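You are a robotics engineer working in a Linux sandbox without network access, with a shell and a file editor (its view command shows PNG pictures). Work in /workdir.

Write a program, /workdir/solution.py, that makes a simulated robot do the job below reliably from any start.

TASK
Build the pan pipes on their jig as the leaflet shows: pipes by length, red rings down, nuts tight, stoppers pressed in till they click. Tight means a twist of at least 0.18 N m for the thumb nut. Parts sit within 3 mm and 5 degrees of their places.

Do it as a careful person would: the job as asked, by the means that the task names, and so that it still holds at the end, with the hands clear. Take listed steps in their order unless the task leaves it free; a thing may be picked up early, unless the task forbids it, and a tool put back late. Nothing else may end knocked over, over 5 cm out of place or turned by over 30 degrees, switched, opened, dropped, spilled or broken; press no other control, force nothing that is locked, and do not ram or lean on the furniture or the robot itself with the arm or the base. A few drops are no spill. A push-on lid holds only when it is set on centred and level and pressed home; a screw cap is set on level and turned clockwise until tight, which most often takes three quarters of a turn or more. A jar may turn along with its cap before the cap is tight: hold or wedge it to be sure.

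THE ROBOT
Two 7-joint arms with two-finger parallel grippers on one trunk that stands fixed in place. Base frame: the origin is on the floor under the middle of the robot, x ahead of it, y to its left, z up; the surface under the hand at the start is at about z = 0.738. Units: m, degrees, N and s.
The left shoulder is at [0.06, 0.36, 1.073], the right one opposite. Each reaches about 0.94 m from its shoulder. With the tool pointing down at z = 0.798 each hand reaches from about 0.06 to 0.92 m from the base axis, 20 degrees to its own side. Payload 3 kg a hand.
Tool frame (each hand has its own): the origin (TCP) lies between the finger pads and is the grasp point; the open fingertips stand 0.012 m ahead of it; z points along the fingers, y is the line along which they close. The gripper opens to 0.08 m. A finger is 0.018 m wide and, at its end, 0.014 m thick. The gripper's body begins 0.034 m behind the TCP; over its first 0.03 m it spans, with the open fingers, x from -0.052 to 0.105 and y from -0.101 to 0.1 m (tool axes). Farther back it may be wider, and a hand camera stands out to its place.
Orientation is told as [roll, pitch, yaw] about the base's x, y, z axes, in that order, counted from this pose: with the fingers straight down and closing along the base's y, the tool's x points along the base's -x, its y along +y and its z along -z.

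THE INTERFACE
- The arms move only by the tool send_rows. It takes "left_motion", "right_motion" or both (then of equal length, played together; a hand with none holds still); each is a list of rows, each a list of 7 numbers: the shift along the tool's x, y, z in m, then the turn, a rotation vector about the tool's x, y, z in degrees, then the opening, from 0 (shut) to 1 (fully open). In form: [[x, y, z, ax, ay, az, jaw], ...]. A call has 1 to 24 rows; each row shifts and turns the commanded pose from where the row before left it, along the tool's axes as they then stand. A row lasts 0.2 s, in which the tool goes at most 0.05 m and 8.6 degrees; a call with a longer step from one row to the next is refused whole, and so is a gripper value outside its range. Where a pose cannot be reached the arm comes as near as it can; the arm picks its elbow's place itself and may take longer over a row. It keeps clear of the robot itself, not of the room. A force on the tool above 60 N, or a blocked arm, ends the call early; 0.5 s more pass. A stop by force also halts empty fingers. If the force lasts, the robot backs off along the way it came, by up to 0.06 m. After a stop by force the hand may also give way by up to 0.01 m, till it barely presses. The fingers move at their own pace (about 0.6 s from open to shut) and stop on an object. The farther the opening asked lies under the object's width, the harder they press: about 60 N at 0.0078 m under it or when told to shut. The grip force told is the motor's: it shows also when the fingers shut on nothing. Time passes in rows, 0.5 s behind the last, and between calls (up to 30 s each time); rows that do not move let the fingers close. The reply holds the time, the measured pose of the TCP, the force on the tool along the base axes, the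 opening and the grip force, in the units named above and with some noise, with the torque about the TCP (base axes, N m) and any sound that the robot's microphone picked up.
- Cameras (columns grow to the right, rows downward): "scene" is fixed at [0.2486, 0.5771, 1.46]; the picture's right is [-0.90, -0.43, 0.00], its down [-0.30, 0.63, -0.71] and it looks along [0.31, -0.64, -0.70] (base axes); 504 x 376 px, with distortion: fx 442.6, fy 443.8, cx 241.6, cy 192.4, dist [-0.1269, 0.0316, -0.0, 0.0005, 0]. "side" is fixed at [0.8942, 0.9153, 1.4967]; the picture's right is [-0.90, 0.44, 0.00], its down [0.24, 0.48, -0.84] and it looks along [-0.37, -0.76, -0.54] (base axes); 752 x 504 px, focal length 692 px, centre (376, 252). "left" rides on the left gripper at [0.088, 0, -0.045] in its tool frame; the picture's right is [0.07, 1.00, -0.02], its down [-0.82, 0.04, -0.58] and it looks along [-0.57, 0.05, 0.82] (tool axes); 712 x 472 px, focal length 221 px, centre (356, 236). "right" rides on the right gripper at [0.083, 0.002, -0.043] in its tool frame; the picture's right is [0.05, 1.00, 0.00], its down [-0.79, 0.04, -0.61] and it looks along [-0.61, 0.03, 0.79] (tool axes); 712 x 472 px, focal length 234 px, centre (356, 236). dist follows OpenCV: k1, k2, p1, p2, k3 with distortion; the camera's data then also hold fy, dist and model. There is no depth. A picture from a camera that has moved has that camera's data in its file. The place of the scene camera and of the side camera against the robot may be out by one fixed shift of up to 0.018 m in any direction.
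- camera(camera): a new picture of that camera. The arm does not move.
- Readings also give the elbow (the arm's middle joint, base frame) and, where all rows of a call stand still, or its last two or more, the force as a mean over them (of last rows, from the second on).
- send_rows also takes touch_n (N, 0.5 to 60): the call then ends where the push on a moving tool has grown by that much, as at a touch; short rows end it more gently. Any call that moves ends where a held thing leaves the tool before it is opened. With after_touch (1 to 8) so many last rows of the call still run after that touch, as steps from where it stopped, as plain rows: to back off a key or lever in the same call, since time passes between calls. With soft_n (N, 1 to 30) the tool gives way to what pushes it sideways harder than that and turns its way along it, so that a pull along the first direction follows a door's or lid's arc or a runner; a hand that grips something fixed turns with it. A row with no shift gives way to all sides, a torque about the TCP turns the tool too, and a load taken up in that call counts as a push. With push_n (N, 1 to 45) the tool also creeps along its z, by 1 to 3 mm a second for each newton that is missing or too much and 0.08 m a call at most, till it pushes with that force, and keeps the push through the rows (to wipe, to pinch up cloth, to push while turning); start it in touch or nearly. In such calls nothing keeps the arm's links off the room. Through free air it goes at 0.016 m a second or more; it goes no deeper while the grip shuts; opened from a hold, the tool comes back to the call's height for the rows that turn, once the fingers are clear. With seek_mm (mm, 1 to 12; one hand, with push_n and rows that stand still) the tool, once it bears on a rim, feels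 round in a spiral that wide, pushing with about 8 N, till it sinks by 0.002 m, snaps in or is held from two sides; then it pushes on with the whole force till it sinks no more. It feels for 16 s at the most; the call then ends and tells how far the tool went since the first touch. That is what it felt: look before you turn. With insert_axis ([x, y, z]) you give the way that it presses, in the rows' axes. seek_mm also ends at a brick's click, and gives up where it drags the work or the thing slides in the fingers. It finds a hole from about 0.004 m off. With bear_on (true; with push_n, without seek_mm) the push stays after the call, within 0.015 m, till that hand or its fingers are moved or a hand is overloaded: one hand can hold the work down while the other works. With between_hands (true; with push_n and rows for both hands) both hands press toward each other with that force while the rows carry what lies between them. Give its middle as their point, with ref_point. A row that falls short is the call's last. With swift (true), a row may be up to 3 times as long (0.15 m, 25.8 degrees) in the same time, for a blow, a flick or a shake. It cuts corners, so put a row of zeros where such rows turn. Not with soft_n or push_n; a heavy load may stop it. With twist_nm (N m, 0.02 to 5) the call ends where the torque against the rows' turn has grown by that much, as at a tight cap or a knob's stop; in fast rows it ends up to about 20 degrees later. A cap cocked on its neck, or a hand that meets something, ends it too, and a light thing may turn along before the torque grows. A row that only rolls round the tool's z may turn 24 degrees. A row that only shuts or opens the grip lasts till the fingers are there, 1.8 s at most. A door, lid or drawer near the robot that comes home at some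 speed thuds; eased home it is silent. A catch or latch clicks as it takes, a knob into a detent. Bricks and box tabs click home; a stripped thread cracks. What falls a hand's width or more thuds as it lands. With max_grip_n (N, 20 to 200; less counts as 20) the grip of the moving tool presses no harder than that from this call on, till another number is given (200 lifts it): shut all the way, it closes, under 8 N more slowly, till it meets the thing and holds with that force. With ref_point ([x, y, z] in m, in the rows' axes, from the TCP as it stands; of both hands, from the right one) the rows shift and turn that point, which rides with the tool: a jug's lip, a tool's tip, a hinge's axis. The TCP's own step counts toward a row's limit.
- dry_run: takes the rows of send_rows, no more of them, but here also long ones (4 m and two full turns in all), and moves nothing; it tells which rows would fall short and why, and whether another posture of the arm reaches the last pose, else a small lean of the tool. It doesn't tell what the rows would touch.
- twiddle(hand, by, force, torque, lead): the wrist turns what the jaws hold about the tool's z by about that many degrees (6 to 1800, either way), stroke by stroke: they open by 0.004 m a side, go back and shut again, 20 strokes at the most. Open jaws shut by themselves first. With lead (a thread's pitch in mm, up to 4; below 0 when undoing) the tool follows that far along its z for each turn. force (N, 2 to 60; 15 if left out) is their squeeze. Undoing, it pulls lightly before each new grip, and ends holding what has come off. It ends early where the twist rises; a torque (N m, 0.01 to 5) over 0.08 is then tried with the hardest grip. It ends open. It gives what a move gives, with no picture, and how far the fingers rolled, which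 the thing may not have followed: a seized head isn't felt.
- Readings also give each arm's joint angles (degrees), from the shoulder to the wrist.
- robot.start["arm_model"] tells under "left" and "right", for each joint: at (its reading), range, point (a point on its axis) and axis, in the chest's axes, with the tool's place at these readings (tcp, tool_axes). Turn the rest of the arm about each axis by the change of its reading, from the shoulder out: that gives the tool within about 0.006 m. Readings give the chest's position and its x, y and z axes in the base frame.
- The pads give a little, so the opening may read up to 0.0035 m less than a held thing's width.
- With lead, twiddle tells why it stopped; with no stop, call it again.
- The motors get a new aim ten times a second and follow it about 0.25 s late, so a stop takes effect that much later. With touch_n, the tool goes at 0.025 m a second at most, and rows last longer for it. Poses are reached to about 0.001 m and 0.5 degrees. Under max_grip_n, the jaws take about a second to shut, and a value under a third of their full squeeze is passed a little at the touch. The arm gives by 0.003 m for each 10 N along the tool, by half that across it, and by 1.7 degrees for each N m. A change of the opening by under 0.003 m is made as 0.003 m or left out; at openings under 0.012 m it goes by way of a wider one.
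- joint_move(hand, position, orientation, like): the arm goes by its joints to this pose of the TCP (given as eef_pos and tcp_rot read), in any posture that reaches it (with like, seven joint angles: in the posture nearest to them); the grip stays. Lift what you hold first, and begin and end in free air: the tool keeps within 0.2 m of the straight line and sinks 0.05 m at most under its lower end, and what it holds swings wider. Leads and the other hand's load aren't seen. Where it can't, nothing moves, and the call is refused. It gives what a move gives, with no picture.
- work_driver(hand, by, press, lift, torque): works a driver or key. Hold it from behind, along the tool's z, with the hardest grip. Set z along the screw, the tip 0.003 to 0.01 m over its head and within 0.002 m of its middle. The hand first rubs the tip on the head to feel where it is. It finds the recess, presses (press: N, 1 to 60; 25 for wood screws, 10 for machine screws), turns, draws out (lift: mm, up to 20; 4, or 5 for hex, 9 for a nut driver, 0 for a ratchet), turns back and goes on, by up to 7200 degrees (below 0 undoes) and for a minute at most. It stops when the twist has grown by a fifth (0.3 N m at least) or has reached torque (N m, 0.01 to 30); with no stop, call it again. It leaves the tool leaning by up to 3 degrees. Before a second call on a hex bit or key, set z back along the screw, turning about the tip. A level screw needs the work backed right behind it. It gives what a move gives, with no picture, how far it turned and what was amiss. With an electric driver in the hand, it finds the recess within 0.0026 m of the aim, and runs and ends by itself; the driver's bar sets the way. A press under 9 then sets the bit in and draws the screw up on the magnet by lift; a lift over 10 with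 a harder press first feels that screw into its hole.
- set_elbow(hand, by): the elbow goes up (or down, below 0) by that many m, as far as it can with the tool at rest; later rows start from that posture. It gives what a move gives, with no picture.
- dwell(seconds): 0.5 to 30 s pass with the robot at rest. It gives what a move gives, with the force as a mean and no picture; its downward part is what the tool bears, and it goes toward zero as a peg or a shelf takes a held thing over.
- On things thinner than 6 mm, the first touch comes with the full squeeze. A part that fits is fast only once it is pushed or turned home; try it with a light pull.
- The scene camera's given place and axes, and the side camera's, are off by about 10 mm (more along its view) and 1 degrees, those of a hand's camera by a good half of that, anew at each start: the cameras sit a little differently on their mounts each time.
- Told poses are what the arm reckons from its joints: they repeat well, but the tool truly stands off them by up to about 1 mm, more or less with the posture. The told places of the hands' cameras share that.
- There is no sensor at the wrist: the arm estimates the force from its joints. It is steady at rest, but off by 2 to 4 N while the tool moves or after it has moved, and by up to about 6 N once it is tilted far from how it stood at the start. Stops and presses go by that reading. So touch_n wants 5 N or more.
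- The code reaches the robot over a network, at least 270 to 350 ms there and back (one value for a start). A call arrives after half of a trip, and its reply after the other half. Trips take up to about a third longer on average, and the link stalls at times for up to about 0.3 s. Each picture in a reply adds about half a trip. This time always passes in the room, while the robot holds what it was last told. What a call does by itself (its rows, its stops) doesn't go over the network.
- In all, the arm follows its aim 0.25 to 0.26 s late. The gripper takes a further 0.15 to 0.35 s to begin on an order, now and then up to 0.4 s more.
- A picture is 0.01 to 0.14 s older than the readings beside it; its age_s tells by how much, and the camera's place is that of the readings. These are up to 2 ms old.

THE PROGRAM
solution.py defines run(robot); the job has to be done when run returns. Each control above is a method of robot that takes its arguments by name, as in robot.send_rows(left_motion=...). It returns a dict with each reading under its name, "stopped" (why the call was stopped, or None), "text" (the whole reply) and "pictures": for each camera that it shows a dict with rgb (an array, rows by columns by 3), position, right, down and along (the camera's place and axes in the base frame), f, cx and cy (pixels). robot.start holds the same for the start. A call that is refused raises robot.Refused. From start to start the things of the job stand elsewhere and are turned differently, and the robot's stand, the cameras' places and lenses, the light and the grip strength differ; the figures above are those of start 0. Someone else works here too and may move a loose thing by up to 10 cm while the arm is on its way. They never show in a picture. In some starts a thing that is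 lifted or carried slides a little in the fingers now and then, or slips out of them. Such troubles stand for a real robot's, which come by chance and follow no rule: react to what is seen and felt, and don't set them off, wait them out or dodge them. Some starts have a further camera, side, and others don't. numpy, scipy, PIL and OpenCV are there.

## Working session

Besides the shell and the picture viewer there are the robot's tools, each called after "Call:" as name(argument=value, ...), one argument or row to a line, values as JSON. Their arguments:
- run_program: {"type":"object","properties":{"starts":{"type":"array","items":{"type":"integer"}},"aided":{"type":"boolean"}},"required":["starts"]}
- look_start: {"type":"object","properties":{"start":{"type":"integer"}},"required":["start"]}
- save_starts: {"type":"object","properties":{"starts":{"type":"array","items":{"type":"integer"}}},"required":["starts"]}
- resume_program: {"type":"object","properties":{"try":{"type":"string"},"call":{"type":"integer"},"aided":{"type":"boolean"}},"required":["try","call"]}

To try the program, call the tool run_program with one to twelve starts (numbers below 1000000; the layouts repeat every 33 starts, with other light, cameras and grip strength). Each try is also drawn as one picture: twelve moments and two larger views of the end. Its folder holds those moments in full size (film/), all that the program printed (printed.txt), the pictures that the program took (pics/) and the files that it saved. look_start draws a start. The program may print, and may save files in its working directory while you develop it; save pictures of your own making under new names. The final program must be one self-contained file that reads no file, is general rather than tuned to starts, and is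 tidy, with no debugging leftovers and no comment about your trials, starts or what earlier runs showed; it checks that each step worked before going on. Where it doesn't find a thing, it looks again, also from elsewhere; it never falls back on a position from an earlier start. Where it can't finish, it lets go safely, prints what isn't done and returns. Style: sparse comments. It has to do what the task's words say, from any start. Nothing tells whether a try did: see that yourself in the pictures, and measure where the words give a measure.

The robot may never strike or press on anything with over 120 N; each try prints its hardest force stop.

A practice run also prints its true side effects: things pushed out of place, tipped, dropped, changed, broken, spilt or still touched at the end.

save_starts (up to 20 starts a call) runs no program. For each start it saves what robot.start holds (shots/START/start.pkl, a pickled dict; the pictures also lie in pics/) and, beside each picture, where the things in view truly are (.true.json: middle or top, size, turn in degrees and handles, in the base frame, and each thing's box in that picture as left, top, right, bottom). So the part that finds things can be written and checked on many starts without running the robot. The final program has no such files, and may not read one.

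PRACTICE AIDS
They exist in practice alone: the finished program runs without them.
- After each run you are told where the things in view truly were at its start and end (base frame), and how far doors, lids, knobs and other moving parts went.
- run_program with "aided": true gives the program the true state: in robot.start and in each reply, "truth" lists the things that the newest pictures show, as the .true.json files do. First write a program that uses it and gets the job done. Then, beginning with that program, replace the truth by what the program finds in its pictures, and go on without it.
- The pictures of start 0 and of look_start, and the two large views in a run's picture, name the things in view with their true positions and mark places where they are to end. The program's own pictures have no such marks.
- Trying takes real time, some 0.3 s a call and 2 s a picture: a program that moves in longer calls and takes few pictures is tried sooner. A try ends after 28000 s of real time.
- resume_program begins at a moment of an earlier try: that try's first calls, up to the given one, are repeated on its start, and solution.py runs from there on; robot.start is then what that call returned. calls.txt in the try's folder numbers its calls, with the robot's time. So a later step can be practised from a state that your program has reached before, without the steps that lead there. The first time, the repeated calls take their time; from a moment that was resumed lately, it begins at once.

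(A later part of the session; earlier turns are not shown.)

```bash
cd /workdir; cat src/f_job*
```

```text
# x, z: the place on the jig; lead: how far above it the part meets the work; short: how far above it the part may stop.
Seat = namedtuple('Seat', 'name kind x z lead short')
BAND_SEATS = [Seat('post band', 'post band', 0, POCKET_FLOOR, POCKET_TOP - POCKET_FLOOR, 3.3),
              Seat('plain band', 'plain band', 0, BAND_TOP - BAND_THICK, POST_TOP - COLLAR_TOP, 3.3)]
NUT_SEATS = [Seat(name, 'nut', x, BAND_TOP, POCKET_FLOOR + POST_TOP - BAND_TOP, 8.5)
             for name, x in (('right nut', -POST_X), ('left nut', POST_X))]
PIPE_SEATS = [Seat(kind, kind, x, JIG_TOP, BAND_TOP - JIG_TOP, 9) for kind, x in zip(PIPES, HOLES_X)]
STOPPER_SEATS = [Seat(f'stopper of {kind}', 'stopper', x, JIG_TOP + PIPES[kind] - SHANK, SHANK, 7)
                 for kind, x in zip(PIPES, HOLES_X)]
TIGHT = .18
GRIP_FORCE = {'band': 50, 'nut': 28, 'pipe': 28, 'stopper': 38}
# Where a camera looks at first: x toward its own side, y, distance, yaw and pitch.
TOUR = ((20, 0, 260, 0, 30), (20, 0, 240, 0, -5), (20, 0, 240, 50, 5), (20, 0, 210, -50, 30), (0, 0, 220, -100, 0),
        (190, -110, 360, 0, 30), (310, -110, 360, 0, 30), (260, -20, 360, 0, 30))
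# Where a laden hand looks at the seat from: toward the seat, sideways and up.
LOOKOUTS = (0, 55, 60), (0, 50, 100), (0, 25, 70), (0, 55, 5), (0, 0, 35)
BAND_LOOKOUTS = (-70, 80, 0), (-20, 80, 0), (-20, 80, 50)
# Where a part is tried in turn, along and across the camera's view, when it lands on the rim of its seat.
PECKS = (0, 0), (0, 0), (1, 0), (-1, 0), (0, .8), (0, -.8), (2, 0), (-2, 0), (3.2, 0), (-3.2, 0)


def eye_over(point, distance, yaw=0., pitch=30.):
    """The tool pose whose camera looks at the point."""
    return tool(point, yaw, pitch) @ pose(np.multiply([.59, 0, -.81], distance) - [85, 0, -44])


def clearance(thing):
    return 38 if thing.kind in PIPES else 26


def aligned(arm, goal, target):
    """The tool pose near the goal that puts the arm's load on the target."""
    turn = heading((inv(target) @ goal @ arm.grasp)[:3, 0])
    return target @ pose(yaw=round(turn / 180) * 180 if family(arm.load.kind) == 'band' else turn) @ inv(arm.grasp)


class Job:
    def __init__(self, robot):
        self.arms = [Arm(robot, side) for side in ('right', 'left')]
        self.bench = self.planner = self.origin = self.vanished = None
        self.parts = {}

    def find_rings(self, arm):
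        for spot in ((600, -120), (560, 60), (500, -260), (680, -200), (450, 0)):
            arm.move(arm.within_reach(tool([*spot, 1110], 0, 30)), rest=2)
            view = arm.look()
            for row in find_rows(*view.discs(pose([580, 0, 755]), (330, 480), (6.2, 0, -1), (12.5, 1, 1)), RINGS_X, 1):
                return Thing('rings', row @ pose(-10 * UP))
        raise Trouble('the work is nowhere to be seen')

    def tour(self, arm, rings):
        """Calibrates the arm's camera on the row of rings and returns the views that show its half of the mat."""
        views, sightings = [], []
        for x, y, distance, yaw, pitch in TOUR:
            goal = eye_over(rings.world([x * arm.sign, y, 0]), distance, yaw * arm.sign, pitch)
            high = rings.T[2, 3] + (190 if views and x < 100 else 280)
            arm.follow(through(arm.aim, *map(arm.within_reach, (at_level(arm.aim, high), at_level(goal, high), goal))), 80, 3)
            views.append(arm.look())
            if len(views) == 1:
                mat = rings.world(list(itertools.product(range(-200, 201, 10), range(-50, 51, 10), [0])))
                arm.camera.gain = 128 / np.median(sample(views[0].rgb, views[0].project(mat[views[0].shows(mat)])), 0)
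                fit([rings], views, (7, 7, 3, 0, 0, 1))
                centre_rings(rings, views)
            if sighting := sight_rings(views[-1], rings, 7):
                sightings.append(sighting)
                error = calibrate(sightings, rings)
        arm.move(shifted(parking(rings, arm), [100, -100 * arm.sign, 0]))
        arm.fold(parking(rings, arm))
        if len(sightings) < 5 or error > 1:
            arm.camera = Camera()
            raise Trouble(f'the {arm.side} camera could not be calibrated')
        return [views[0], views[3], *views[-3:]]

    def locate(self):
        for arm in self.arms:
            arm.move(at_level(arm.aim, 1110))
        self.arms[1].move(tool([420, 420, 1110]))
        rings = self.find_rings(self.arms[0])
        views = [view for arm in self.arms for view in self.tour(arm, rings)]
        centre_rings(rings, views)
        fit([rings], views, (1, 1, 1, 0, 0, .3, .5))
        self.bench = Bench(rings)
        self.planner = Planner(self.bench, self.arms)
        self.follow_work(views[:2])
        self.bench.search(views)
        self.vanished = rings.middle

    def park(self, arm):
        spot = parking(self.bench.rings, arm)
        if arm.height_over(spot) < -30:
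            arm.retreat(self.planner.room(arm).way_to(shifted(spot, [135, -280 * arm.sign, 0]), arm.gap))
        if apart(spot, arm.aim, 8, 5):
            arm.fold(spot)

    def travel(self, arm, goal, opening=None, ignore=()):
        self.park(self.planner.partner(arm))
        if arm.twisted and not arm.load and norm((goal - arm.aim)[:2, 3]) > 30:
            self.park(arm)
        arm.follow(self.planner.room(arm, *ignore).way_to(goal, max(arm.gap, opening or 0)), opening, rest=2)

    def look_at(self, point, distance):
        goal = eye_over(point, distance)
        arm = min(self.arms, key=lambda arm: norm(arm.within_reach(goal) - goal) + norm(arm.aim - goal) / 5)
        self.travel(arm, arm.within_reach(goal), 80)
        return arm.look()

    def overviews(self, near):
        spots = [(x, -90, 0) for x in (-330, -210, -70, 70, 210, 330)] + [(x, 70, 0) for x in (-280, -100, 100, 280)]
        spots = self.bench.rings.world(spots) + self.planner.whim * self.planner.random.normal(size=3) * [2, 2, 0]
        for spot in sorted(spots, key=lambda spot: norm(spot - near)):
            with suppress(NoWay):
                yield self.look_at(spot, 350)

    def survey(self, near):
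        """Looks over the mat, beginning near that point, until nothing is missing."""
        views, source = [], self.overviews(near)
        while self.bench.missing and (view := next(source, None)):
            views.append(view)
            self.bench.check(view, PIPES)
            self.bench.search(views, hasty=True)
            if len(views) == 4:
                self.bench.search_fallen(views)
        self.bench.search_fallen(views)
        self.bench.search(views)

    def survey_anew(self):
        views = list(self.overviews(self.bench.rings.world([-400, 0, 0])))
        known, self.bench.loose = self.bench.loose, []
        self.bench.search(views)
        self.bench.search_fallen(views)
        for thing in known:
            self.bench.add(thing)

    def observe(self, arm):
        view = arm.look()
        for thing in self.bench.check(view, KIT):
            self.vanished = thing.middle
        if self.vanished is not None:
            self.bench.search([view], hasty=True)
        return view

    def follow_work(self, views):
        if not (self.bench.follow_work(views) or self.bench.find_work(views[0]) and self.bench.follow_work(views)):
            raise Trouble('the jig is not where it was')

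    def follow_load(self, arm):
        """Takes a view and measures in it how the load lies in the fingers: about as it was taken, or slid."""
        view, load, frame = arm.look(), arm.load, pose(arm.T[:3, 3], angles(arm.T)[0])
        if Trace([load], view, self.bench.things).share > .2:
            free = {'stopper': (0, 1, 1, 0, 0, 0), 'pipe': (0, 1, 1, 1, 1, 0)}.get(family(load.kind), 1)
            roll = 9 if family(load.kind) == 'band' else .3
            spreads = np.multiply([(.6, .4, .6, .3, 1, .3), (3, .4, 4, roll, 6, .3)], free)
            trials = [self.bench.make(load.kind, load.T) for _ in spreads]
            scores = [fit([trial], [view], spread, self.bench.things, frame, 3) for trial, spread in zip(trials, spreads)]
            if max(scores) < .7 * Bench.SURE[family(load.kind)]:
                raise Trouble(f'the {load.kind} is not held as planned')
            seen = trials[int(scores[1] > 1.1 * scores[0])]
            if load.kind not in PIPES or self.bench.follow_tip(seen, view, frame[:3, 3]):
                load.T, arm.grasp = seen.T, inv(arm.T) @ seen.T
        view.carried.append(self.bench.make(load.kind, load.T))
        return view

    def reach(self, move):
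        """Brings the fingers to the thing, unless a closer look calls for a new plan."""
        arm, thing, bench = move.arm, move.thing, self.bench
        planned, views = thing.T @ move.hold, []
        for lift, ignore in ((115, []), (clearance(thing), [thing])):
            self.travel(arm, lifted(thing.T @ move.hold, lift), move.opening, ignore)
            views.append(self.observe(arm))
            if self.vanished is not None or apart(planned, thing.T @ move.hold, 4, 12):
                return False
        fit([thing], views, np.maximum(doubt_of(thing, .7), (0, 0, .7, 0, 0, 0)), bench.things)
        arm.settle(lifted(thing.T @ move.hold, clearance(thing) - 4))
        if arm.descend(thing.T @ move.hold, 2 * (move.rest is not None and not stance(thing))) > 2.5:
            raise Trouble(f'the fingers were stopped on the way to the {thing.kind}')
        return True

    def take(self, move):
        arm, thing = move.arm, move.thing
        arm.jaws(0, 2, max_grip_n=GRIP_FORCE[family(thing.kind)])
        if abs(arm.gap - move.width + 1) > (3 if move.rest is None or thing.kind in PIPES else 9):
            arm.jaws(move.opening)
            raise Trouble(f'the grip missed the {thing.kind}')
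        arm.load, arm.grasp = thing, pose((inv(arm.T) @ thing.T @ move.hold)[:3, 3] * [1, 0, 1]) @ inv(move.hold)
        self.origin = thing.T
        self.bench.loose.remove(thing)
        self.bench.held.append(thing)
        arm.rise(clearance(thing))

    def shove(self, move):
        arm, start = move.arm, at_level(move.arm.aim, move.goal[2, 3])
        self.bench.loose.remove(move.thing)
        self.vanished = move.rest[:3, 3]
        arm.send([start] + between(start, move.goal, 5), touch_n=14)
        arm.move(shifted(arm.aim, 3 * unit((start - move.goal)[:3, 3]) + 3 * UP), 2)
        arm.rise(32)

    def let_go(self, arm, place, among):
        thing, arm.load = arm.load, None
        thing.T = place
        self.bench.held.remove(thing)
        among.append(thing)
        arm.jaws(arm.gap + 6.5, 1)
        arm.rise(32)

    def put_down(self, arm, goal, target, place):
        """Sets the load down in the target pose, from which it settles in the given place."""
        height = 14 if arm.load.radius < 30 else 32
        for _ in range({'pipe': 2, 'band': 1}.get(family(arm.load.kind), 0) * int(target[2, 2] > .9)):
            self.travel(arm, lifted(goal, height))
            self.follow_load(arm)
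            goal = aligned(arm, goal, target)
        self.travel(arm, lifted(goal, height))
        if arm.descend(goal, 3) > height - 10:
            raise Trouble(f'something is in the way under the {arm.load.kind}')
        self.let_go(arm, place, self.bench.loose)

    def host(self, seat):
        if seat.kind == 'stopper':
            return [self.parts[PIPE_SEATS[STOPPER_SEATS.index(seat)]]]
        return [self.parts[BAND_SEATS[0]]] if seat.kind == 'nut' else []

    def target(self, seat):
        jig = self.bench.jig
        at = jig.world([seat.x, 0, seat.z])
        for host in self.host(seat):
            at = host.world([seat.x, 0, seat.z - POCKET_FLOOR] if seat.kind == 'nut' else UP * (host.height - SHANK))
        return pose(at, heading(jig.T[:3, 0]))

    def lookout(self, arm, above):
        """A pose beside the given one from which the load does not hide its seat; a band stays low over the stoppers."""
        level, room, found = pose(yaw=angles(above)[0]), self.planner.room(arm), [(np.inf, above)]
        offsets, stride = LOOKOUTS, np.inf
        if family(arm.load.kind) == 'band':
            above, offsets, stride = at_level(above, self.bench.mat + 54), BAND_LOOKOUTS, 12
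        for rank, (back, side, lift) in enumerate(offsets):
            poses = np.array([shifted(above, apply(level, [back, side * sign, lift])) for sign in (1, -1)])
            if best := self.planner.choose(room, poses, arm.gap, stride):
                found.append((best[0] + 6 * rank, best[1]))
        return cheapest(found)[1]

    def sight(self, arm, goal, seat):
        """Measures the load and its seat from two places, and returns the tool pose that joins them."""
        views = []
        for first in (True, False):
            above = shifted(goal, UP * (seat.lead + 9))
            self.travel(arm, self.lookout(arm, above) if first else above, ignore=[] if first else self.host(seat))
            views.append(self.follow_load(arm))
            if seat.kind != 'stopper':
                self.follow_work(views)
            for host in [] if first else self.host(seat):
                self.bench.follow_top(host, seat.x * (seat.kind == 'nut'), views)
            goal = aligned(arm, goal, self.target(seat))
        return goal

    def insert(self, arm, goal, seat):
        """Lowers the load and tells whether it has gone into its seat; if not, it is lifted clear again."""
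        arm.settle(shifted(goal, UP * (seat.lead + 4)))
        left = arm.descend(goal, 4)
        if seat.kind == 'stopper' and 4 < left < seat.lead:
            left = arm.descend(goal, 6, (14,))
        hole = pose(self.target(seat)[:3, 3] + UP * (seat.lead - BAND_THICK / 2), angles(goal)[0])
        for pitch, roll in (2.2, 0), (-4.4, 0), (2.2, 1.6), (0, -3.2):
            if seat.kind in PIPES and seat.short <= left < seat.lead - 15:  # it stands on the lower band
                arm.rise(3.5)
                arm.move(hole @ pose(pitch=pitch, roll=roll) @ inv(hole) @ arm.aim, 2)
                left = arm.descend(goal, 4)
        if family(seat.kind) == 'band':
            if left > 2:
                arm.rub(3)
                arm.descend(goal, 4)
            self.follow_load(arm)
            left = max(arm.height_over(goal), arm.load.world([[POST_X, 0, 0], [-POST_X, 0, 0]])[:, 2].max()
                       - self.target(seat)[2, 3] - 1)
        if left >= seat.short:
            arm.rise(goal[2, 3] + seat.lead + 9 - arm.aim[2, 3])
        return left < seat.short

    def build_in(self, move, seat):
        arm, goal = move.arm, move.goal
        try:
            for x, y in PECKS:
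                goal = self.sight(arm, goal, seat)
                if apart(goal, move.goal, np.inf, 25):
                    raise Trouble(f'the {seat.kind} has turned in the fingers')
                if self.insert(arm, shifted(goal, apply(pose(yaw=angles(goal)[0]), [x, y, 0])), seat):
                    break
            else:
                raise Trouble(f'the {seat.kind} does not go in')
        except Slip:
            miss = (arm.load.T - self.target(seat))[:3, 3]
            if norm(miss[:2]) > 3:
                raise
            if miss[2] > 24 and seat.kind != 'nut':  # it is set in anew; a nut would catch on its thread
                self.let_go(arm, self.target(seat), self.bench.loose)
                raise
        self.parts[seat] = move.thing
        self.let_go(arm, self.target(seat), self.bench.built)

    def confirm(self, seat, view):
        """A part that is not seen on its seat is looked for; if it turns up elsewhere, its step has failed."""
        bench, thing = self.bench, self.parts[seat]
        if not bench.is_seated(thing, view):
            bench.built.remove(self.parts.pop(seat))
            self.survey(thing.middle)
            if any(other.kind == thing.kind and norm(other.middle - thing.middle) > 8 for other in bench.loose):
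                raise Trouble(f'the {seat.kind} did not stay in its place')
            bench.loose = [other for other in bench.loose if other.kind != thing.kind]
            bench.built.append(thing)
            self.parts[seat] = thing

    def give_up(self, seat):
        """The fingers have found the seat empty, so its part has to be looked for."""
        self.vanished = self.parts[seat].middle
        self.bench.built.remove(self.parts.pop(seat))
        raise Trouble(f'the {seat.kind} did not stay in its place')

    def mount(self, seat):
        """Brings a part to the seat, if need be by way of a rest on the mat, and returns the arm that did it."""
        for _ in range(10):
            if self.vanished is not None or all(thing.kind != seat.kind for thing in self.bench.loose):
                self.survey(self.bench.rings.middle if self.vanished is None else self.vanished)
                self.vanished = None
            move = self.planner.plan(seat.kind, self.target(seat), *self.host(seat))
            if not move:
                raise Trouble(f'no {seat.kind} is within reach')
            if not self.reach(move):
                self.planner.whim += 1.5
            elif not move.opening:
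                self.shove(move)
            else:
                self.take(move)
                if move.rest is None:
                    self.build_in(move, seat)
                    return move.arm
                self.put_down(move.arm, move.goal, move.goal @ inv(move.hold), move.rest)
        raise Trouble(f'the {seat.kind} could not be taken')

    def tighten(self, seat):
        at = self.target(seat)[:3, 3] + 16.5 * UP
        arm, (yaw, stroke) = max(((arm, self.planner.sweep(arm, at)) for arm in self.arms),
                                 key=lambda pair: pair[1][1] - norm(pair[0].aim[:3, 3] - at) / 20)
        if stroke < 60:
            raise Trouble('there is no room to turn the nut')
        opening, torques = 24.6 * self.bench.scale + 7, [0, 0]
        self.travel(arm, tool(at + 35 * UP, yaw), opening)
        self.follow_work([arm.look()])
        at = self.target(seat)[:3, 3] + 16.5 * UP
        arm.settle(tool(at + 18 * UP, yaw))
        if arm.descend(tool(at, yaw)) > 3:
            raise Trouble('the fingers do not get round the nut')
        for turned in range(0, 4200, stroke):
            arm.move(tool(at, yaw), rest=0)
            arm.jaws(0, max_grip_n=GRIP_FORCE['nut'])
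            if arm.gap < 12:
                self.give_up(seat)
            if abs(arm.gap - 23.5 * self.bench.scale) > 3:
                raise Trouble('the grip missed the nut')
            stopped = arm.roll(stroke, 23.5 if turned + stroke < 1500 else 12, twist_nm=.24)
            arm.jaws(opening)
            arm.roll(20 - (yaw - angles(arm.aim)[0] + 20) % 360, 23.5)
            for _ in range(4 * stopped):  # the torque reading is only good at rest
                torques = sorted([*torques, arm.wrench(8)])
                if torques[-1] > 1.5 * TIGHT or torques[-3] > 1.15 * TIGHT:
                    return arm.rise(35)
        raise Trouble('the nut does not get tight')

    def press(self, seat):
        """Presses the stopper home with the shut fingertips, unless it has clicked already."""
        if any(arm.snapped for arm in self.arms):
            return
        poses = shifted(self.target(seat) @ ALL_ROUND @ DOWNWARD, UP * (STOPPER_HEIGHT * self.bench.scale + 12.3))
        best = cheapest((*choice, arm) for arm in self.arms
                        if (choice := self.planner.choose(self.planner.room(arm, self.parts[seat]), poses, 0, 100)))
        if not best:
            raise Trouble('the stopper is out of reach')
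        _, home, arm = best
        self.travel(arm, shifted(home, 16 * UP), 0)
        arm.settle(shifted(home, 12 * UP))
        arm.descend(home, 2)
        left = arm.push(home[2, 3] - 6) - home[2, 3]
        if left < -6:
            self.give_up(seat)
        if left > 3 and not arm.snapped:
            raise Trouble('the stopper does not go home')

    def fit_part(self, seat):
        if seat not in self.parts:
            for arm in self.arms:
                arm.snapped = False
            arm = self.mount(seat)
            if not self.host(seat):
                self.confirm(seat, arm.look())
        if seat.kind == 'nut':
            self.tighten(seat)
        if seat.kind == 'stopper':
            self.press(seat)

    def recover(self):
        """Brings both hands clear and empty; what one still holds goes back where it came from."""
        for arm in self.arms:
            load, arm.load = arm.load, None
            arm.send([], rest=4)
            arm.aim = arm.T
            if load and arm.gap < 5:
                self.bench.held.remove(load)
                self.vanished = load.middle
            else:
                arm.load = load
            if not arm.load and arm.opening < 2 < arm.gap:
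                arm.jaws(arm.gap + 7)
            if arm.aim[2, 3] < 1060:
                arm.rise(60 if arm.load else 30)
            if arm.load:
                self.put_down(arm, self.origin @ inv(arm.grasp), self.origin, self.origin)
        if self.planner:
            self.withdraw()

    def release(self):
        """Sets what a hand still holds down right under it."""
        for arm in self.arms:
            if arm.load:
                arm.descend(at_level(arm.aim, self.bench.mat))
                self.let_go(arm, arm.load.T, self.bench.loose)

    def withdraw(self):
        for arm in sorted(self.arms, key=lambda arm: arm.aim[2, 3]):
            self.park(arm)

    def steps(self):
        yield 'find the work', self.locate
        for seat in BAND_SEATS + NUT_SEATS + PIPE_SEATS + STOPPER_SEATS:
            yield f'fit the {seat.name}', partial(self.fit_part, seat)
        yield 'bring the hands clear', self.withdraw

    def attempt(self, name, step, errors):
        """Tries the step until it works; slips come by chance, but other failures call for other choices and a new look."""
        failures, last = 0, None
        for _ in range(14):
            try:
                if self.planner:
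                    self.planner.whim = 3. * failures
                if last:
                    self.recover()
                if self.planner and failures in (2, 5) and not isinstance(last, Slip):
                    self.survey_anew()
                step()
                return True
            except errors as error:
                print(f'{name}: {error}')
                failures, last = failures + (not isinstance(error, Slip)), error
                if failures == 8:
                    break
        return False


def run(robot):
    job, errors = Job(robot), (Trouble, robot.Refused)
    steps = list(job.steps())
    while steps and job.attempt(*steps[0], errors):
        steps.pop(0)
    if steps:
        for step in (job.recover, job.release, job.withdraw) if job.planner else ():
            with suppress(*errors):
                step()
        print('Not done:', '; '.join(name for name, _ in steps[:-1] or steps))
    else:
        print('The pan pipes are built.')
```

```bash
cd /workdir; cat src/z_debug*; cat dev/x2.py; cat dev/build.py; cat dev/ed.py; cat dev/sm dev/dr dev/lg
```

```text
import pickle as _pk, time as _tm, base64 as _b64, traceback as _tb
np.set_printoptions(precision=2, suppress=True, linewidth=200)
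cv2.setNumThreads(1)
_D = dict(n=0, calls=0, job=None, t=0, t0=_tm.time(), truth={})
def _log(*a): print('%6.1f #%d' % (_D['t'], _D['calls']), *a, file=open('log.txt', 'a'))
def _p(T): return '[%.1f %.1f %.1f | %.1f %.1f %.1f]' % (*T[:3, 3], *angles(T))
def _d(a, b): s = inv(a) @ b; return np.r_[s[:3, 3], Rotation.from_matrix(s[:3, :3]).as_rotvec(degrees=True)]
def _state(j):
    b = j.bench
    if not b: return None
    return dict(rings=(b.rings.T, b.scale), built=[(t.kind, t.T) for t in b.built], loose=[(t.kind, t.T) for t in b.loose],
                held=[(t.kind, t.T) for t in b.held], cams={a.side: (a.camera.mount, a.camera.gain) for a in j.arms},
                parts={s.name: b.built.index(t) for s, t in j.parts.items() if t in b.built})
_DRY = 0
def _drop(r, name, k):
    arm = _D.get('carry')
    if not (_DROP and arm and arm.load and name == 'send_rows' and list(k) == [arm.side + '_motion']): return None
    rng = _D.setdefault('rng', np.random.default_rng([_DROP['seed'], int(abs(arm.load.T[0, 3]) * 10)]))
    if _D['drops'] >= np.ceil(_DROP[family(arm.load.kind)]): return None
    rows = k[arm.side + '_motion']
    for i, row in enumerate(rows[:21]):
        if rng.random() < norm(row[:3]) * 2 * _DROP[family(arm.load.kind)] ** .5:
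            tail = (rows[i:i + 2] + [[0] * 7] * 2)[:3]
            r.send_rows(**{arm.side + '_motion': rows[:i] + [x[:6] + [(arm.gap + 9) / 80] for x in tail]})
            R = r.send_rows(**{arm.side + '_motion': [[0] * 7] * 3}); _D['calls'] += 1
            if R[arm.side + '_finger_gap'] < .005:
                R['stopped'] = 'harness: the held thing left the tool'; _D['drops'] += 1; _D['fails'] = 0
                _log('  DROP', arm.load.kind, _D['job'].bench.rings.local(np.array(R[arm.side + '_eef_pos']) * 1000).round().tolist())
            else: R['stopped'] = 'harness: caught again'
            return R
class _Robot:
    def __init__(s, r): s.r, s.start, s.Refused = r, r.start, r.Refused
    def __getattr__(s, name):
        def call(**k):
            R = _drop(s.r, name, k) or getattr(s.r, name)(**k); _D['calls'] += 1; _D['t'] = R.get('time', _D['t'])
            if name == 'dry_run':
                _D['calls'] -= _DRY
                if 'short' in R['text']: _log('  DRY', R['text'][:170].replace('\n', ' '))
            elif name == 'set_elbow': _log('  ELBOW', R[k['hand'] + '_elbow'], R[k['hand'] + '_joint angles'], R['stopped'] or '')
            elif name == 'camera':
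                _D['pic'] = R['pictures'][k['camera']]; _D['tr'] = R.get('truth')
            else:
                h = 'left' if 'left_motion' in k or k.get('hand') == 'left' else 'right'; rows = k.get(h + '_motion', [])
                _log('   .', h[0], len(rows), {a: b for a, b in k.items() if 'motion' not in a} or '', np.array(R[h + '_eef_pos']) * 1000, R[h + '_tcp_rot'][::-1],
                     'F', R[h + '_ft_force'], 'Tz', R[h + '_ft_torque'][2], 'gap %.1f' % (R[h + '_finger_gap'] * 1000), R[h + '_grasp_force'],
                     (R['stopped'] or '')[11:75], R.get('heard') or '', [l[:260] for l in R['text'].split('\n') if 'short' in l or 'reach' in l] or '')
            return R
        return call
def _wrap(cls, name, before=None, after=None):
    f = getattr(cls, name)
    def g(s, *a, **k):
        m = before(s, *a, **k) if before else None
        r = f(s, *a, **k)
        if after: after(s, m, r, *a, **k)
        return r
    setattr(cls, name, g)
def _look(arm, m, v):
    P = dict(_D['pic']); P['rgb'] = cv2.imencode('.png', v.rgb)[1]
    _pk.dump(dict(pic=P, side=arm.side, T=arm.T, gap=arm.gap, state=_state(_D['job']), truth=_D['tr'], call=_D['calls']), open('v%03d.pkl' % _D['n'], 'wb'))
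    v.n = _D['n']; _log('  look v%03d' % _D['n'], arm.side, _tb.extract_stack()[-3].name); _D['n'] += 1
_wrap(Arm, 'look', None, _look)
def _true(t):
    L = _D.get('tr') or []; L = L['things'] if isinstance(L, dict) else L
    e = sorted((t.middle - np.array(x['centre']) * 1000 for x in L if 'centre' in x), key=norm)
    return 'err %s' % e[0] if e and norm(e[0]) < 12 else ''
_wrap(Planner, 'plan', lambda s, *a: _tm.time(), lambda s, t, m, *a: _log(' PLAN %.0fs' % (_tm.time() - t), m and (m.arm.side, m.thing.kind, stance(m.thing), 'cost %.0f' % m.cost, 'at', s.bench.rings.local(m.thing.middle).round().tolist(), _p(m.thing.T @ m.hold), 'open %.1f' % m.opening, 'build' if m.rest is None else 'rest' if m.opening else 'drag', _p(m.goal))))
_wrap(Job, 'follow_load', lambda s, arm: arm.grasp, lambda s, g, r, arm: _log('  load moved', _d(inv(arm.grasp), inv(g)), 'tip', (arm.grasp - g)[:3, 3], 'score', np.array(_D['fits'][-2:]), _true(arm.load)))
_wrap(Bench, 'follow_work', lambda s, v: s.jig.T, lambda s, T, r, v: _log('  work moved', r, _d(T, s.jig.T), '%.2f' % _D['fits'][-1], _true(s.built[:3][-1])))
_wrap(Bench, 'follow_top', lambda s, p, x, v: p.T, lambda s, T, r, p, x, v: _log('  top moved', _d(T, p.T)[:3], '%.2f' % _D['fits'][-1]))
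_wrap(Bench, 'check', None, lambda s, m, r, v, k: r and _log('  GONE', [(t.kind, s.rings.local(t.middle).round().tolist()) for t in r]))
_wrap(Bench, 'search', lambda s, *a, **k: list(s.loose), lambda s, m, r, *a, **k: _log('  search', [(t.kind, stance(t), s.rings.local(t.middle).round().tolist()) for t in s.loose if t not in m], 'missing', s.missing))
_wrap(Bench, 'add', lambda s, t: t in s.loose, lambda s, m, r, t: not m and t in s.loose and _D['calls'] > 50 and all(o.kind != t.kind or norm(o.middle - t.middle) > 6 for o in _D.get('old', [])) and _log('  FOUND', t.kind, s.rings.local(t.middle).round().astype(int).tolist(), 'yaw %.0f tilt %.0f' % (heading((inv(s.rings.T) @ t.T)[:3, 0 if 'band' in t.kind else 2]), np.degrees(np.arccos(t.T[2, 2] * .99999)))))
_wrap(Bench, 'is_seated', None, lambda s, m, r, t, v: _log('  seated' if r else '  NOT SEATED', t.kind, '%.2f' % _D['fits'][-1], _true(t)))
_wrap(Arm, 'descend', None, lambda s, m, r, g, *a: _log('  descend left %.1f' % r, 'off', (s.T - g)[:2, 3]))
_wrap(Job, 'reach', lambda s, mv: mv.thing.T, lambda s, T, r, mv: _log('  reached', r, _d(T, mv.thing.T)))
_wrap(Job, 'take', None, lambda s, T, r, mv: _log('  picked', 'gap %.1f of %.1f' % (mv.arm.gap, mv.width)))
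_wrap(Job, 'insert', None, lambda s, m, r, arm, g, seat: _log('  inserted', r, _d(aligned(arm, arm.T, s.target(seat)) @ arm.grasp, arm.load.T)))
_wrap(Arm, 'follow', None, lambda s, m, r, P, *a, **k: apart(P[-1], s.T, 3, 2) and _log('  MISSED', _p(P[-1]), _p(s.T), s.read('joint angles'), s.reply['text'][-300:].replace('\n', ' ')))
_wrap(Job, 'tour', None, lambda s, m, r, arm, rings: _log('  CAMERA', _d(np.eye(4), arm.camera.mount), 'rings', rings.T[:3, 3], '%.2f' % heading(rings.T[:3, 0]), '%.4f' % rings.scale))
_wrap(Job, 'survey_anew', lambda s: _D.update(old=list(s.bench.loose)), lambda s, m, r: _D.update(old=[]))
_wrap(Arm, 'rub', None, lambda s, m, r, *a: _log('  rub'))
_wrap(Arm, 'push', None, lambda s, m, r, fl: _log('  pushed %.1f' % (r - fl - 6), s.snapped))
def _swing(arm):
    _, w, _ = arm.posture(arm.T); ax = unit(w[0] - arm.shoulder); e = arm.read('elbow') * 1000 - arm.shoulder
    return heading([e @ unit(UP - ax * ax[2]), e @ unit(np.cross(UP, ax))])
_wrap(Job, 'travel', None, lambda s, m, r, arm, *a, **k: abs(_swing(arm)) > 25 and _log('  SWING %.0f' % _swing(arm), arm.read('joint angles').round()))
_wrap(Arm, 'fold', lambda s, g: s.read('joint angles').round(), lambda s, m, r, g: _log('  fold', m, s.read('joint angles').round()))
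_wrap(Arm, 'wrench', None, lambda s, m, r, a: _log('  wrench %.2f' % r))
_fit = fit
def fit(*a, **k):
    r = _fit(*a, **k); _D['fits'] = _D.get('fits', [])[-3:] + [r]; return r
_cal = calibrate
def calibrate(*a):
    r = _cal(*a); _log('  rms %.2f' % r, len(a[0])); return r
class _Quit(BaseException): pass
_attempt = Job.attempt
def _att(s, name, step, errors):
    _log('STEP', name, 'real %.0fs' % (_tm.time() - _D['t0']))
    _pk.dump((name, _state(s)), open('s%04d.pkl' % _D['calls'], 'wb'))
    def g():
        try: return step()
        except Exception as e:
            _log('TROUBLE', repr(e), '' if isinstance(e, Trouble) else _tb.format_exc()); _D['bad'] = _D.get('bad', 0) + 1
            if _D['bad'] > _MAXBAD or not isinstance(e, errors): raise _Quit from None
            _D['fails'] += 1
            if _DROP and _D['fails'] > 3: raise _Skip from None
            raise
    _D['drops'] = _D['fails'] = 0
    if name.startswith('fit the stopper') and all(x.name != name[-6:] for x in s.parts): return True
    try: return _attempt(s, name, g, errors)
    except _Skip:
        _log('SKIP', name, s.bench.missing)
        if 'band' in name: raise _Quit from None
        s.recover(); s.bench.held += [s.bench.make(k, np.eye(4)) for k in s.bench.missing]
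        return True
class _Skip(BaseException): pass
_bi = Job.build_in
def _bi2(s, move, seat):
    _D['carry'] = move.arm
    try: return _bi(s, move, seat)
    finally: _D['carry'] = None
Job.build_in = _bi2
Job.attempt = _att
_steps = Job.steps
def _st(s):
    _D['job'] = s; L = list(_steps(s))
    if _RESUME:
        _D['calls'], (name, S) = _pk.loads(_b64.b64decode(_RESUME))
        b = s.bench = Bench(Thing('rings', *S['rings'])); s.planner = Planner(b, s.arms)
        b.built, b.loose = ([b.make(*x) for x in S[k]] for k in ('built', 'loose')); b.jig = b.built[0]
        for a in s.arms: a.camera.mount, a.camera.gain = S['cams'][a.side]
        seats = {x.name: x for x in BAND_SEATS + NUT_SEATS + PIPE_SEATS + STOPPER_SEATS}
        s.parts = {seats[k]: b.built[i] for k, i in S['parts'].items()}
        L = L[[n for n, _ in L].index(name):]
    L = [x for x in L if not any(w in x[0] for w in _OMIT)]
    return L[:[n for n, _ in L].index(_STOP)] + L[-1:] if _STOP else L
Job.steps = _st
_run = run
def run(robot):
    try: _run(_Robot(robot))
    except _Quit: print('QUIT')
    _log('END real %.0fs' % (_tm.time() - _D['t0']))

def _flip(job):
    P, b = job.planner, job.bench
    picks = [(*p, arm, t) for t in b.loose if t.kind == 'nut' for arm in job.arms
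             if (p := cheapest(P.picks(P.room(arm, t), t, ALL_ROUND @ tool([0, 0, 16.4], 0, -28), 24.6 * t.scale)))]
    _, T, opening, arm, t = cheapest(picks)
    move = Move(0, arm, t, inv(t.T) @ T, 24.6 * t.scale, opening, T, t.T)
    if not job.reach(move): job.vanished = None; raise Trouble('again')
    job.take(move)
    spot = max(b.rings.world([(x, 55, 0) for x in (-150, -110, -20, 20, 110, 150)]), key=lambda s: min(norm(o.middle - s) for o in b.loose))
    job.travel(arm, tool(spot + [0, 0, 160], -150 * arm.sign, 40)); arm.move(tool(spot + [0, 0, 120], -175 * arm.sign, 88)); arm.move(tool(spot + [0, 0, 62], -175 * arm.sign, 88))
    arm.load = None; b.held.remove(t); arm.jaws(35, 1); arm.rise(80); arm.move(tool(spot + [0, 0, 200], -150 * arm.sign, 20)); job.vanished = spot
_st0 = Job.steps
def _st1(s):
    L = _st0(s)
    return L[:3] + [('flip a nut', partial(_flip, s))] + L[3:]
Job.steps = _st1
# usage: build.py [final] [resume=TRY:CALL] [stop="step name"] [bad=N] [drop=band,nut,pipe,stopper,seed]
import sys,glob,pickle,base64
o=dict(a.split('=',1) if '=' in a else (a,1) for a in sys.argv[1:])
src='\n\n'.join(open(f).read() for f in sorted(glob.glob('/workdir/src/[a-y]_*.py')))
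if 'final' not in o:
    r=''
    if 'resume' in o:
        t,c,*v=o['resume'].split(':')  # TRY:CALL[:VIEW:step name]
        S=(v[1],pickle.load(open(f'/workdir/runs/{t}/v{int(v[0]):03d}.pkl','rb'))['state']) if v else pickle.load(open(f'/workdir/runs/{t}/s{int(c):04d}.pkl','rb'))
        r=base64.b64encode(pickle.dumps((int(c),S))).decode()
    d=dict(zip(('band','nut','pipe','stopper','seed'),eval(o['drop']))) if 'drop' in o else None
    src+=f"\n\n_DROP={d!r}\n_OMIT={o['omit'].split(',') if 'omit' in o else []!r}\n_RESUME={r!r}\n_STOP={o.get('stop')!r}\n_MAXBAD={int(o.get('bad',25))}\n"+open('/workdir/src/z_debug.py').read()
if 'exp' in o: src+=open(o['exp']).read()
compile(src,'s','exec'); open('/workdir/solution.py','w').write(src); print(len(src.splitlines()),'lines')
import glob
def sub(old,new,count=1):
    hits=[f for f in glob.glob('/workdir/src/*.py') if old in open(f).read()]
    assert len(hits)==1 or (count==0 and hits),(len(hits),old)
    for f in hits:
        s=open(f).read(); assert count==0 or s.count(old)==count,(s.count(old),old); open(f,'w').write(s.replace(old,new))
def cut(a,b,new):
    hits=[f for f in glob.glob('/workdir/src/[a-y]*.py') if a in open(f).read()]; assert len(hits)==1,(len(hits),a)
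    s=open(hits[0]).read(); i=s.index(a); j=s.index(b,i+1) if b else len(s); open(hits[0],'w').write(s[:i]+new+s[j:])
#!/usr/bin/env python3
# sm RUN [fromcall] : one line per step
import sys,re
a=int(sys.argv[2]) if len(sys.argv)>2 else 0
cur=None;out=[]
for l in open(f'/workdir/runs/{sys.argv[1]}/log.txt'):
    w=l.split()
    if len(w)<3 or not w[1].startswith('#') or int(w[1][1:])<a: continue
    k=w[2]
    if k=='STEP': out.append(f"{w[1]} {float(w[0]):.0f}s "+' '.join(w[3:-2]).replace('the ','').replace('stopper of pipe','stop')+':')
    elif not out: continue
    elif k=='PLAN':
        m=re.search(r"\('(\w)\w+', '([\w ]+)', (-?\d), 'cost (\d+)'.*'(build|rest)'",l); out[-1]+=f" [{m[1]}{m[3]} c{m[4]}"+('' if m[5]=='build' else ' rest '+m[2])+']' if m else ' [None]'
    elif k=='descend' and abs(float(w[4]))>1.5: out[-1]+=' d'+w[4]
    elif k=='TROUBLE': out[-1]+=' !'+l[l.index('(')+1:].strip()[:60]
    elif k in('GONE','MISSED'): out[-1]+=' '+k
    elif k=='NOT': out[-1]+=' UNSEATED'+re.search(r' (0\.\d\d)',l)[1]
    elif k=='seated': out[-1]+=' ok'+re.search(r' 0(\.\d\d)',l)[1]
    elif k in('picked','inserted') and w[3]=='False': out[-1]+=' no'+k[0]
    elif k=='work' and w[4]=='False': out[-1]+=' NOWORK'
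    elif k=='look' and w[-1]=='look_at': out[-1]+='*'
    elif k=='.':
        for s in('snap','thud','crack','out of reach'):
            if s in l: out[-1]+=' <'+s+'>'
    elif k=='DRY': out[-1]+=' dry'
    elif k=='fold' and abs(float(re.findall(r'-?\d+\.',l[l.index('['):])[2]))>45: out[-1]+=' F'
    elif k=='rub': out[-1]+=' rub'
    elif k=='pushed': out[-1]+=' p'+w[3]+w[4][0]
    elif k=='SWING' and 'sw' not in out[-1][-7:]: out[-1]+=' sw'+w[3]
    elif k=='wrench': out[-1]+=' w'+w[3].replace('0.','.')
    elif k=='END': out.append(l.strip())
print('\n'.join(o[:330] for o in out))
#!/usr/bin/env python3
# dr RUN... : one line per drop (only the troubled ones unless -a)
import sys,re,glob,collections
C=collections.Counter()
for run in sorted(r for a in sys.argv[1:] if a!='-a' for r in glob.glob('/workdir/runs/'+a)):
  out=[];cur=None
  for l in open(run+'/log.txt'):
    w=l.split()
    if len(w)<3 or not w[1].startswith('#'): continue
    k=w[2]
    if k=='STEP': cur=None; step=' '.join(w[5:-2]).replace('stopper of pipe','stop'); drop=''
    elif k=='DROP': drop=re.sub(r'\.0| ','',l[l.index('['):].strip())
    elif k=='TROUBLE' and 'Slip' in l: cur=[f"{w[1]} {step} {drop or 'REAL'}:"]; out.append(cur); drop=''
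    elif k in('TROUBLE','SKIP'):
        if cur is None: cur=[f"{w[1]} {step}:"]; out.append(cur)
        cur.append('!'+l[l.index('(')+2:].strip().replace('the ','')[:34] if k=='TROUBLE' else '!SKIP')
    elif cur is None: continue
    elif k=='look' and w[-1]=='look_at':
        if cur[-1][0]=='v': cur[-1]+='*'
        else: cur.append(w[3])
    elif k=='FOUND' and sum('@' in c for c in cur)<4: cur.append(w[3][:3]+'@'+re.sub(r' ','',l[l.index('['):].strip()).replace('yaw','y').replace('tilt','t'))
    elif k=='PLAN':
        m=re.search(r"\('(\w)\w+', '([\w ]+)', (-?\d), 'cost (\d+)'.*'(build|rest|drag)'",l); cur.append((f"c{m[4]}"+('' if m[5]=='build' else m[5][0]+':'+m[2][:3])) if m else 'None')
    elif k=='GONE': cur.append('GONE')
    elif k=='NOT': cur.append('UNSEATED')
  print('==',run[14:],l.strip()[:60])
  for c in out:
    s=' '.join(c); bad='!' in s; C[c[0].split()[2 if 'nut' in c[0] else 1][:4],'SKIP' if 'SKIP' in s else 'ok']+=1
    if bad or '-a' in sys.argv: print(s[:260]+(' ..SKIP' if 'SKIP' in s[255:] else ''))
print(sorted(C.items()))
#!/bin/bash
# lg RUN FROMCALL TOCALL [all]
awk -v a=$2 -v b=$3 -v all=$4 '{n=substr($2,2)+0; if(n>=a&&n<=b&&(all!=""||$3!=".")) print}' /workdir/runs/$1/log.txt | tr -s ' ' | cut -c1-${W:-210}
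```

```bash
cd /workdir/dev; ./sm 027_start5 | tail -5; W=170 ./lg 027_start5 335 385 | head -60
```

```text
#95 214s flip a nut:
#114 253s fit right nut:********** [l1 c40 rest nut] [l1 c11] d6.0 w-.01 w-.01 w.04 w.01 w.15 w-.02 w-.01 w-.01 w.20 w.21 w.37
#349 686s fit left nut:* [r1 c12] [l-1 c26 rest nut] d-3.1 [r0 c26] sw-35 d13.5 noi sw-28 d13.7 noi sw-28 d13.7 noi sw-28 d13.6 noi sw-30 d13.2 noi sw-29 d13.6 noi sw-30 d13.4 noi sw-30 d9.9 noi sw-29 d13.3 noi sw-29 d10.3 noi !'the nut does not go in') d-3.0 [r0 c27] sw-34 d10.0 noi sw-30 d13.5 noi sw-30 d13.6 noi sw-28 d13.7 n
#695 1284s bring hands clear:
1283.5 #695 END real 1581s
 675.4 #342 wrench 0.20
 679.9 #345 wrench 0.21
 684.8 #348 wrench 0.37
 686.5 #349 STEP fit the left nut real 816s
 691.0 #352 look v048 left look_at
 691.0 #352 FOUND nut [-21, 60, 6] yaw 0 tilt 0
 691.0 #352 search [('nut', 1, [-21.0, 60.0, 6.0])] missing []
 691.0 #352 search [] missing []
 691.0 #352 PLAN 0s ('right', 'nut', 1, 'cost 12', 'at', [-21.0, 60.0, 6.0], '[499.9 1.2 770.3 | 25.9 0.0 0.0]', 'open 36.4', 'build', '[670.6 138.9 846.0 | -170.0 0.0 0.
 698.0 #355 fold [ 16. -19. 8. 132. 3. 67. 23.] [-17. -51. -1. 155. -0. 76. -18.]
 706.4 #359 look v049 right observe
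 706.4 #359 reached False [ -0.05 0.85 12.31 -0. 180. 0. ]
 706.4 #359 PLAN 1s ('left', 'nut', -1, 'cost 26', 'at', [-21.0, 61.0, 6.0], '[498.9 -1.8 772.0 | -94.1 -28.0 0.0]', 'open 36.4', 'rest', '[514.3 131.2 784.9 | -4.1 52.0 
 715.1 #362 fold [ -6. -21. 28. 131. 10. 68. 16.] [-17. -50. -0. 155. -0. 76. -18.]
 723.5 #366 look v050 left observe
 726.9 #369 look v051 left observe
 733.4 #372 descend left 0.4 off [-0.62 0.39]
 733.4 #372 reached True [ 0.48 -0.19 0.43 -0. 0. -0. ]
 737.2 #374 picked gap 23.6 of 24.4
 745.8 #377 descend left -3.1 off [0.49 0.57]
 749.0 #379 PLAN 0s ('right', 'nut', 0, 'cost 26', 'at', [111.0, 65.0, 12.0], '[494.6 132.6 772.6 | 175.9 45.0 0.0]', 'open 36.4', 'build', '[668.1 135.2 847.4 | 56.4 -45
 757.5 #382 fold [ 58. -22. -30. 132. -12. 68. 34.] [-17. -50. -1. 155. -0. 76. -18.]
```

```bash
cd /workdir/dev; W=150 ./lg 027_start5 385 440 | head -60; cat cv | head -40
```

```text
 767.2 #386 look v052 right observe
 770.6 #389 look v053 right observe
 777.5 #392 descend left 0.1 off [-0.31 -0.99]
 777.5 #392 reached True [ 2.3 1.6 -0.66 -3.27 -0. 0. ]
 781.5 #394 picked gap 22.2 of 24.4
 789.3 #397 SWING -35 [ 7. 49. 33. 93. -6. 3. -29.]
 789.3 #398 look v054 right follow_load
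 789.3 #398 load moved [ 1.25 0.02 -0.07 0.12 -1.66 -0.04] tip [ 0.82 -0.02 0.17] score [0.5 0.48] 
 789.3 #398 work moved True [ 1.02 -0.9 -0.17 0. 0. -0.59] 0.64 
 793.3 #400 SWING -34 [ 16. 52. 26. 96. -6. -3. -24.]
 793.3 #401 look v055 right follow_load
 793.3 #401 load moved [-3.97 -0.49 1.49 -0.17 -4.08 0.06] tip [-5.05 -0.44 2.09] score [0.49 0.69] 
 793.3 #401 work moved True [-0.21 0.23 0.23 0. 0. -0.16] 0.62 
 793.3 #401 top moved [1.15 1.29 0. ] 0.43
 800.1 #405 descend left 13.5 off [0.06 0.09]
 801.1 #406 inserted False [ 0.01 -0.34 19.21 -0.18 0.16 0. ]
 804.6 #409 look v056 right follow_load
 804.6 #409 load moved [-0.03 0.23 0.35 0.01 0.37 0.03] tip [0.07 0.23 0.33] score [0.68 0.69] 
 804.6 #409 work moved True [ 0.18 0.37 -0.2 0. 0. -0.13] 0.74 
 808.6 #411 SWING -28 [ 18. 50. 23. 95. -6. 2. -22.]
 808.6 #412 look v057 right follow_load
 808.6 #412 load moved [-0.43 -0.31 -0.18 -0.28 0.33 0.16] tip [-0.34 -0.22 -0.21] score [0.59 0.6 ] 
 808.6 #412 work moved True [-0.13 0.46 0.45 0. 0. -0.09] 0.65 
 808.6 #412 top moved [-1.03 0.3 0. ] 0.45
 815.4 #416 descend left 13.7 off [-0.21 0.36]
 816.5 #417 inserted False [ 0.23 0.57 18.62 0. 0.25 -0. ]
 820.0 #419 SWING -28 [ 11. 47. 28. 92. -6. 10. -27.]
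 820.0 #420 look v058 right follow_load
 820.0 #420 load moved [-0.15 -0. 0.32 0.1 -0.19 -0.1 ] tip [-0.2 -0.04 0.33] score [0.63 0.63] 
 820.0 #420 work moved True [ 0.18 -0.57 -0.01 0. 0. 0.16] 0.65 
 824.1 #422 SWING -29 [ 18. 50. 23. 96. -7. 1. -22.]
 824.1 #423 look v059 right follow_load
 824.1 #423 load moved [ 0.01 0.24 0.05 -0.37 0.53 0.17] tip [0.17 0.36 0.02] score [0.6 0.59] 
 824.1 #423 work moved True [ 0.16 -0.11 -0.3 0. 0. 0.02] 0.67 
 824.1 #423 top moved [ 0.27 -0.08 0. ] 0.48
 830.9 #427 descend left 13.7 off [-0.16 -0.12]
 831.9 #428 inserted False [ 1.4 -0.23 19.14 -0.43 0.09 0. ]
 835.5 #430 SWING -28 [ 11. 47. 29. 92. -6. 9. -26.]
 835.5 #431 look v060 right follow_load
 835.5 #431 load moved [-0.3 -0.27 0.2 0.13 -0.23 -0.07] tip [-0.37 -0.31 0.21] score [0.62 0.55] 
 835.5 #431 work moved True [-0.4 -0.09 0.06 0. 0. 0.03] 0.64 
 839.4 #433 SWING -30 [ 18. 50. 23. 96. -7. 0. -22.]
 839.4 #434 look v061 right follow_load
 839.4 #434 load moved [-0.02 -0.27 -0.22 -0.15 0.21 0.07] tip [ 0.05 -0.22 -0.23] score [0.58 0.58] 
 839.4 #434 work moved True [ 0.07 0.21 0.11 0. 0. -0.12] 0.64 
 839.4 #434 top moved [ 0.15 -0.01 0. ] 0.47
 846.2 #438 descend left 13.6 off [0.24 0.24]
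 847.2 #439 inserted False [-0.89 -0.17 18.86 -0.03 -0.33 -0. ]
#!/usr/bin/env python3
# cv COLS RUN:view:x,y,z[:r[:kind]] ... crops about a tray point (r in mm; wide 2:1 if r>100); kind = outline drawn from the NEXT view's state
import os; os.environ['OMP_NUM_THREADS']='1'
from lib import *
ims=[]
for a in sys.argv[2:]:
    w=a.split(':'); run=w[0] or run; n=int(w[1]); v,b=lv(run,n); p=b.rings.world(eval(w[2])); r=float(w[3]) if len(w)>3 else 60
    th=[]
    if len(w)>4:
        try: b=lv(run,n+1)[1]
        except Exception: pass
        th=[t for t in b.loose if t.kind.startswith(w[4])]
    px=r*v.f/max(apply(inv(v.T),p)[2],30); W=(250 if r>100 else 125); k=W/px; c=(v.project(p[None])[0]+.5)*k
    im=cv2.warpAffine(bgr(v.rgb*v.camera.gain*1.25),np.array([[k,0,W-c[0]+k/2],[0,k,125-c[1]+k/2]]),(2*W,250),flags=cv2.INTER_CUBIC)
    for t in th:
        for u in (Trace([t],v,b.things).uv+.5)*k-c+[W,125]: cv2.circle(im,(int(u[0]),int(u[1])),0,(255,255,0),-1)
    ims.append(cv2.rotate(im,cv2.ROTATE_180))
montage(ims,int(sys.argv[1]),'m.png')
```

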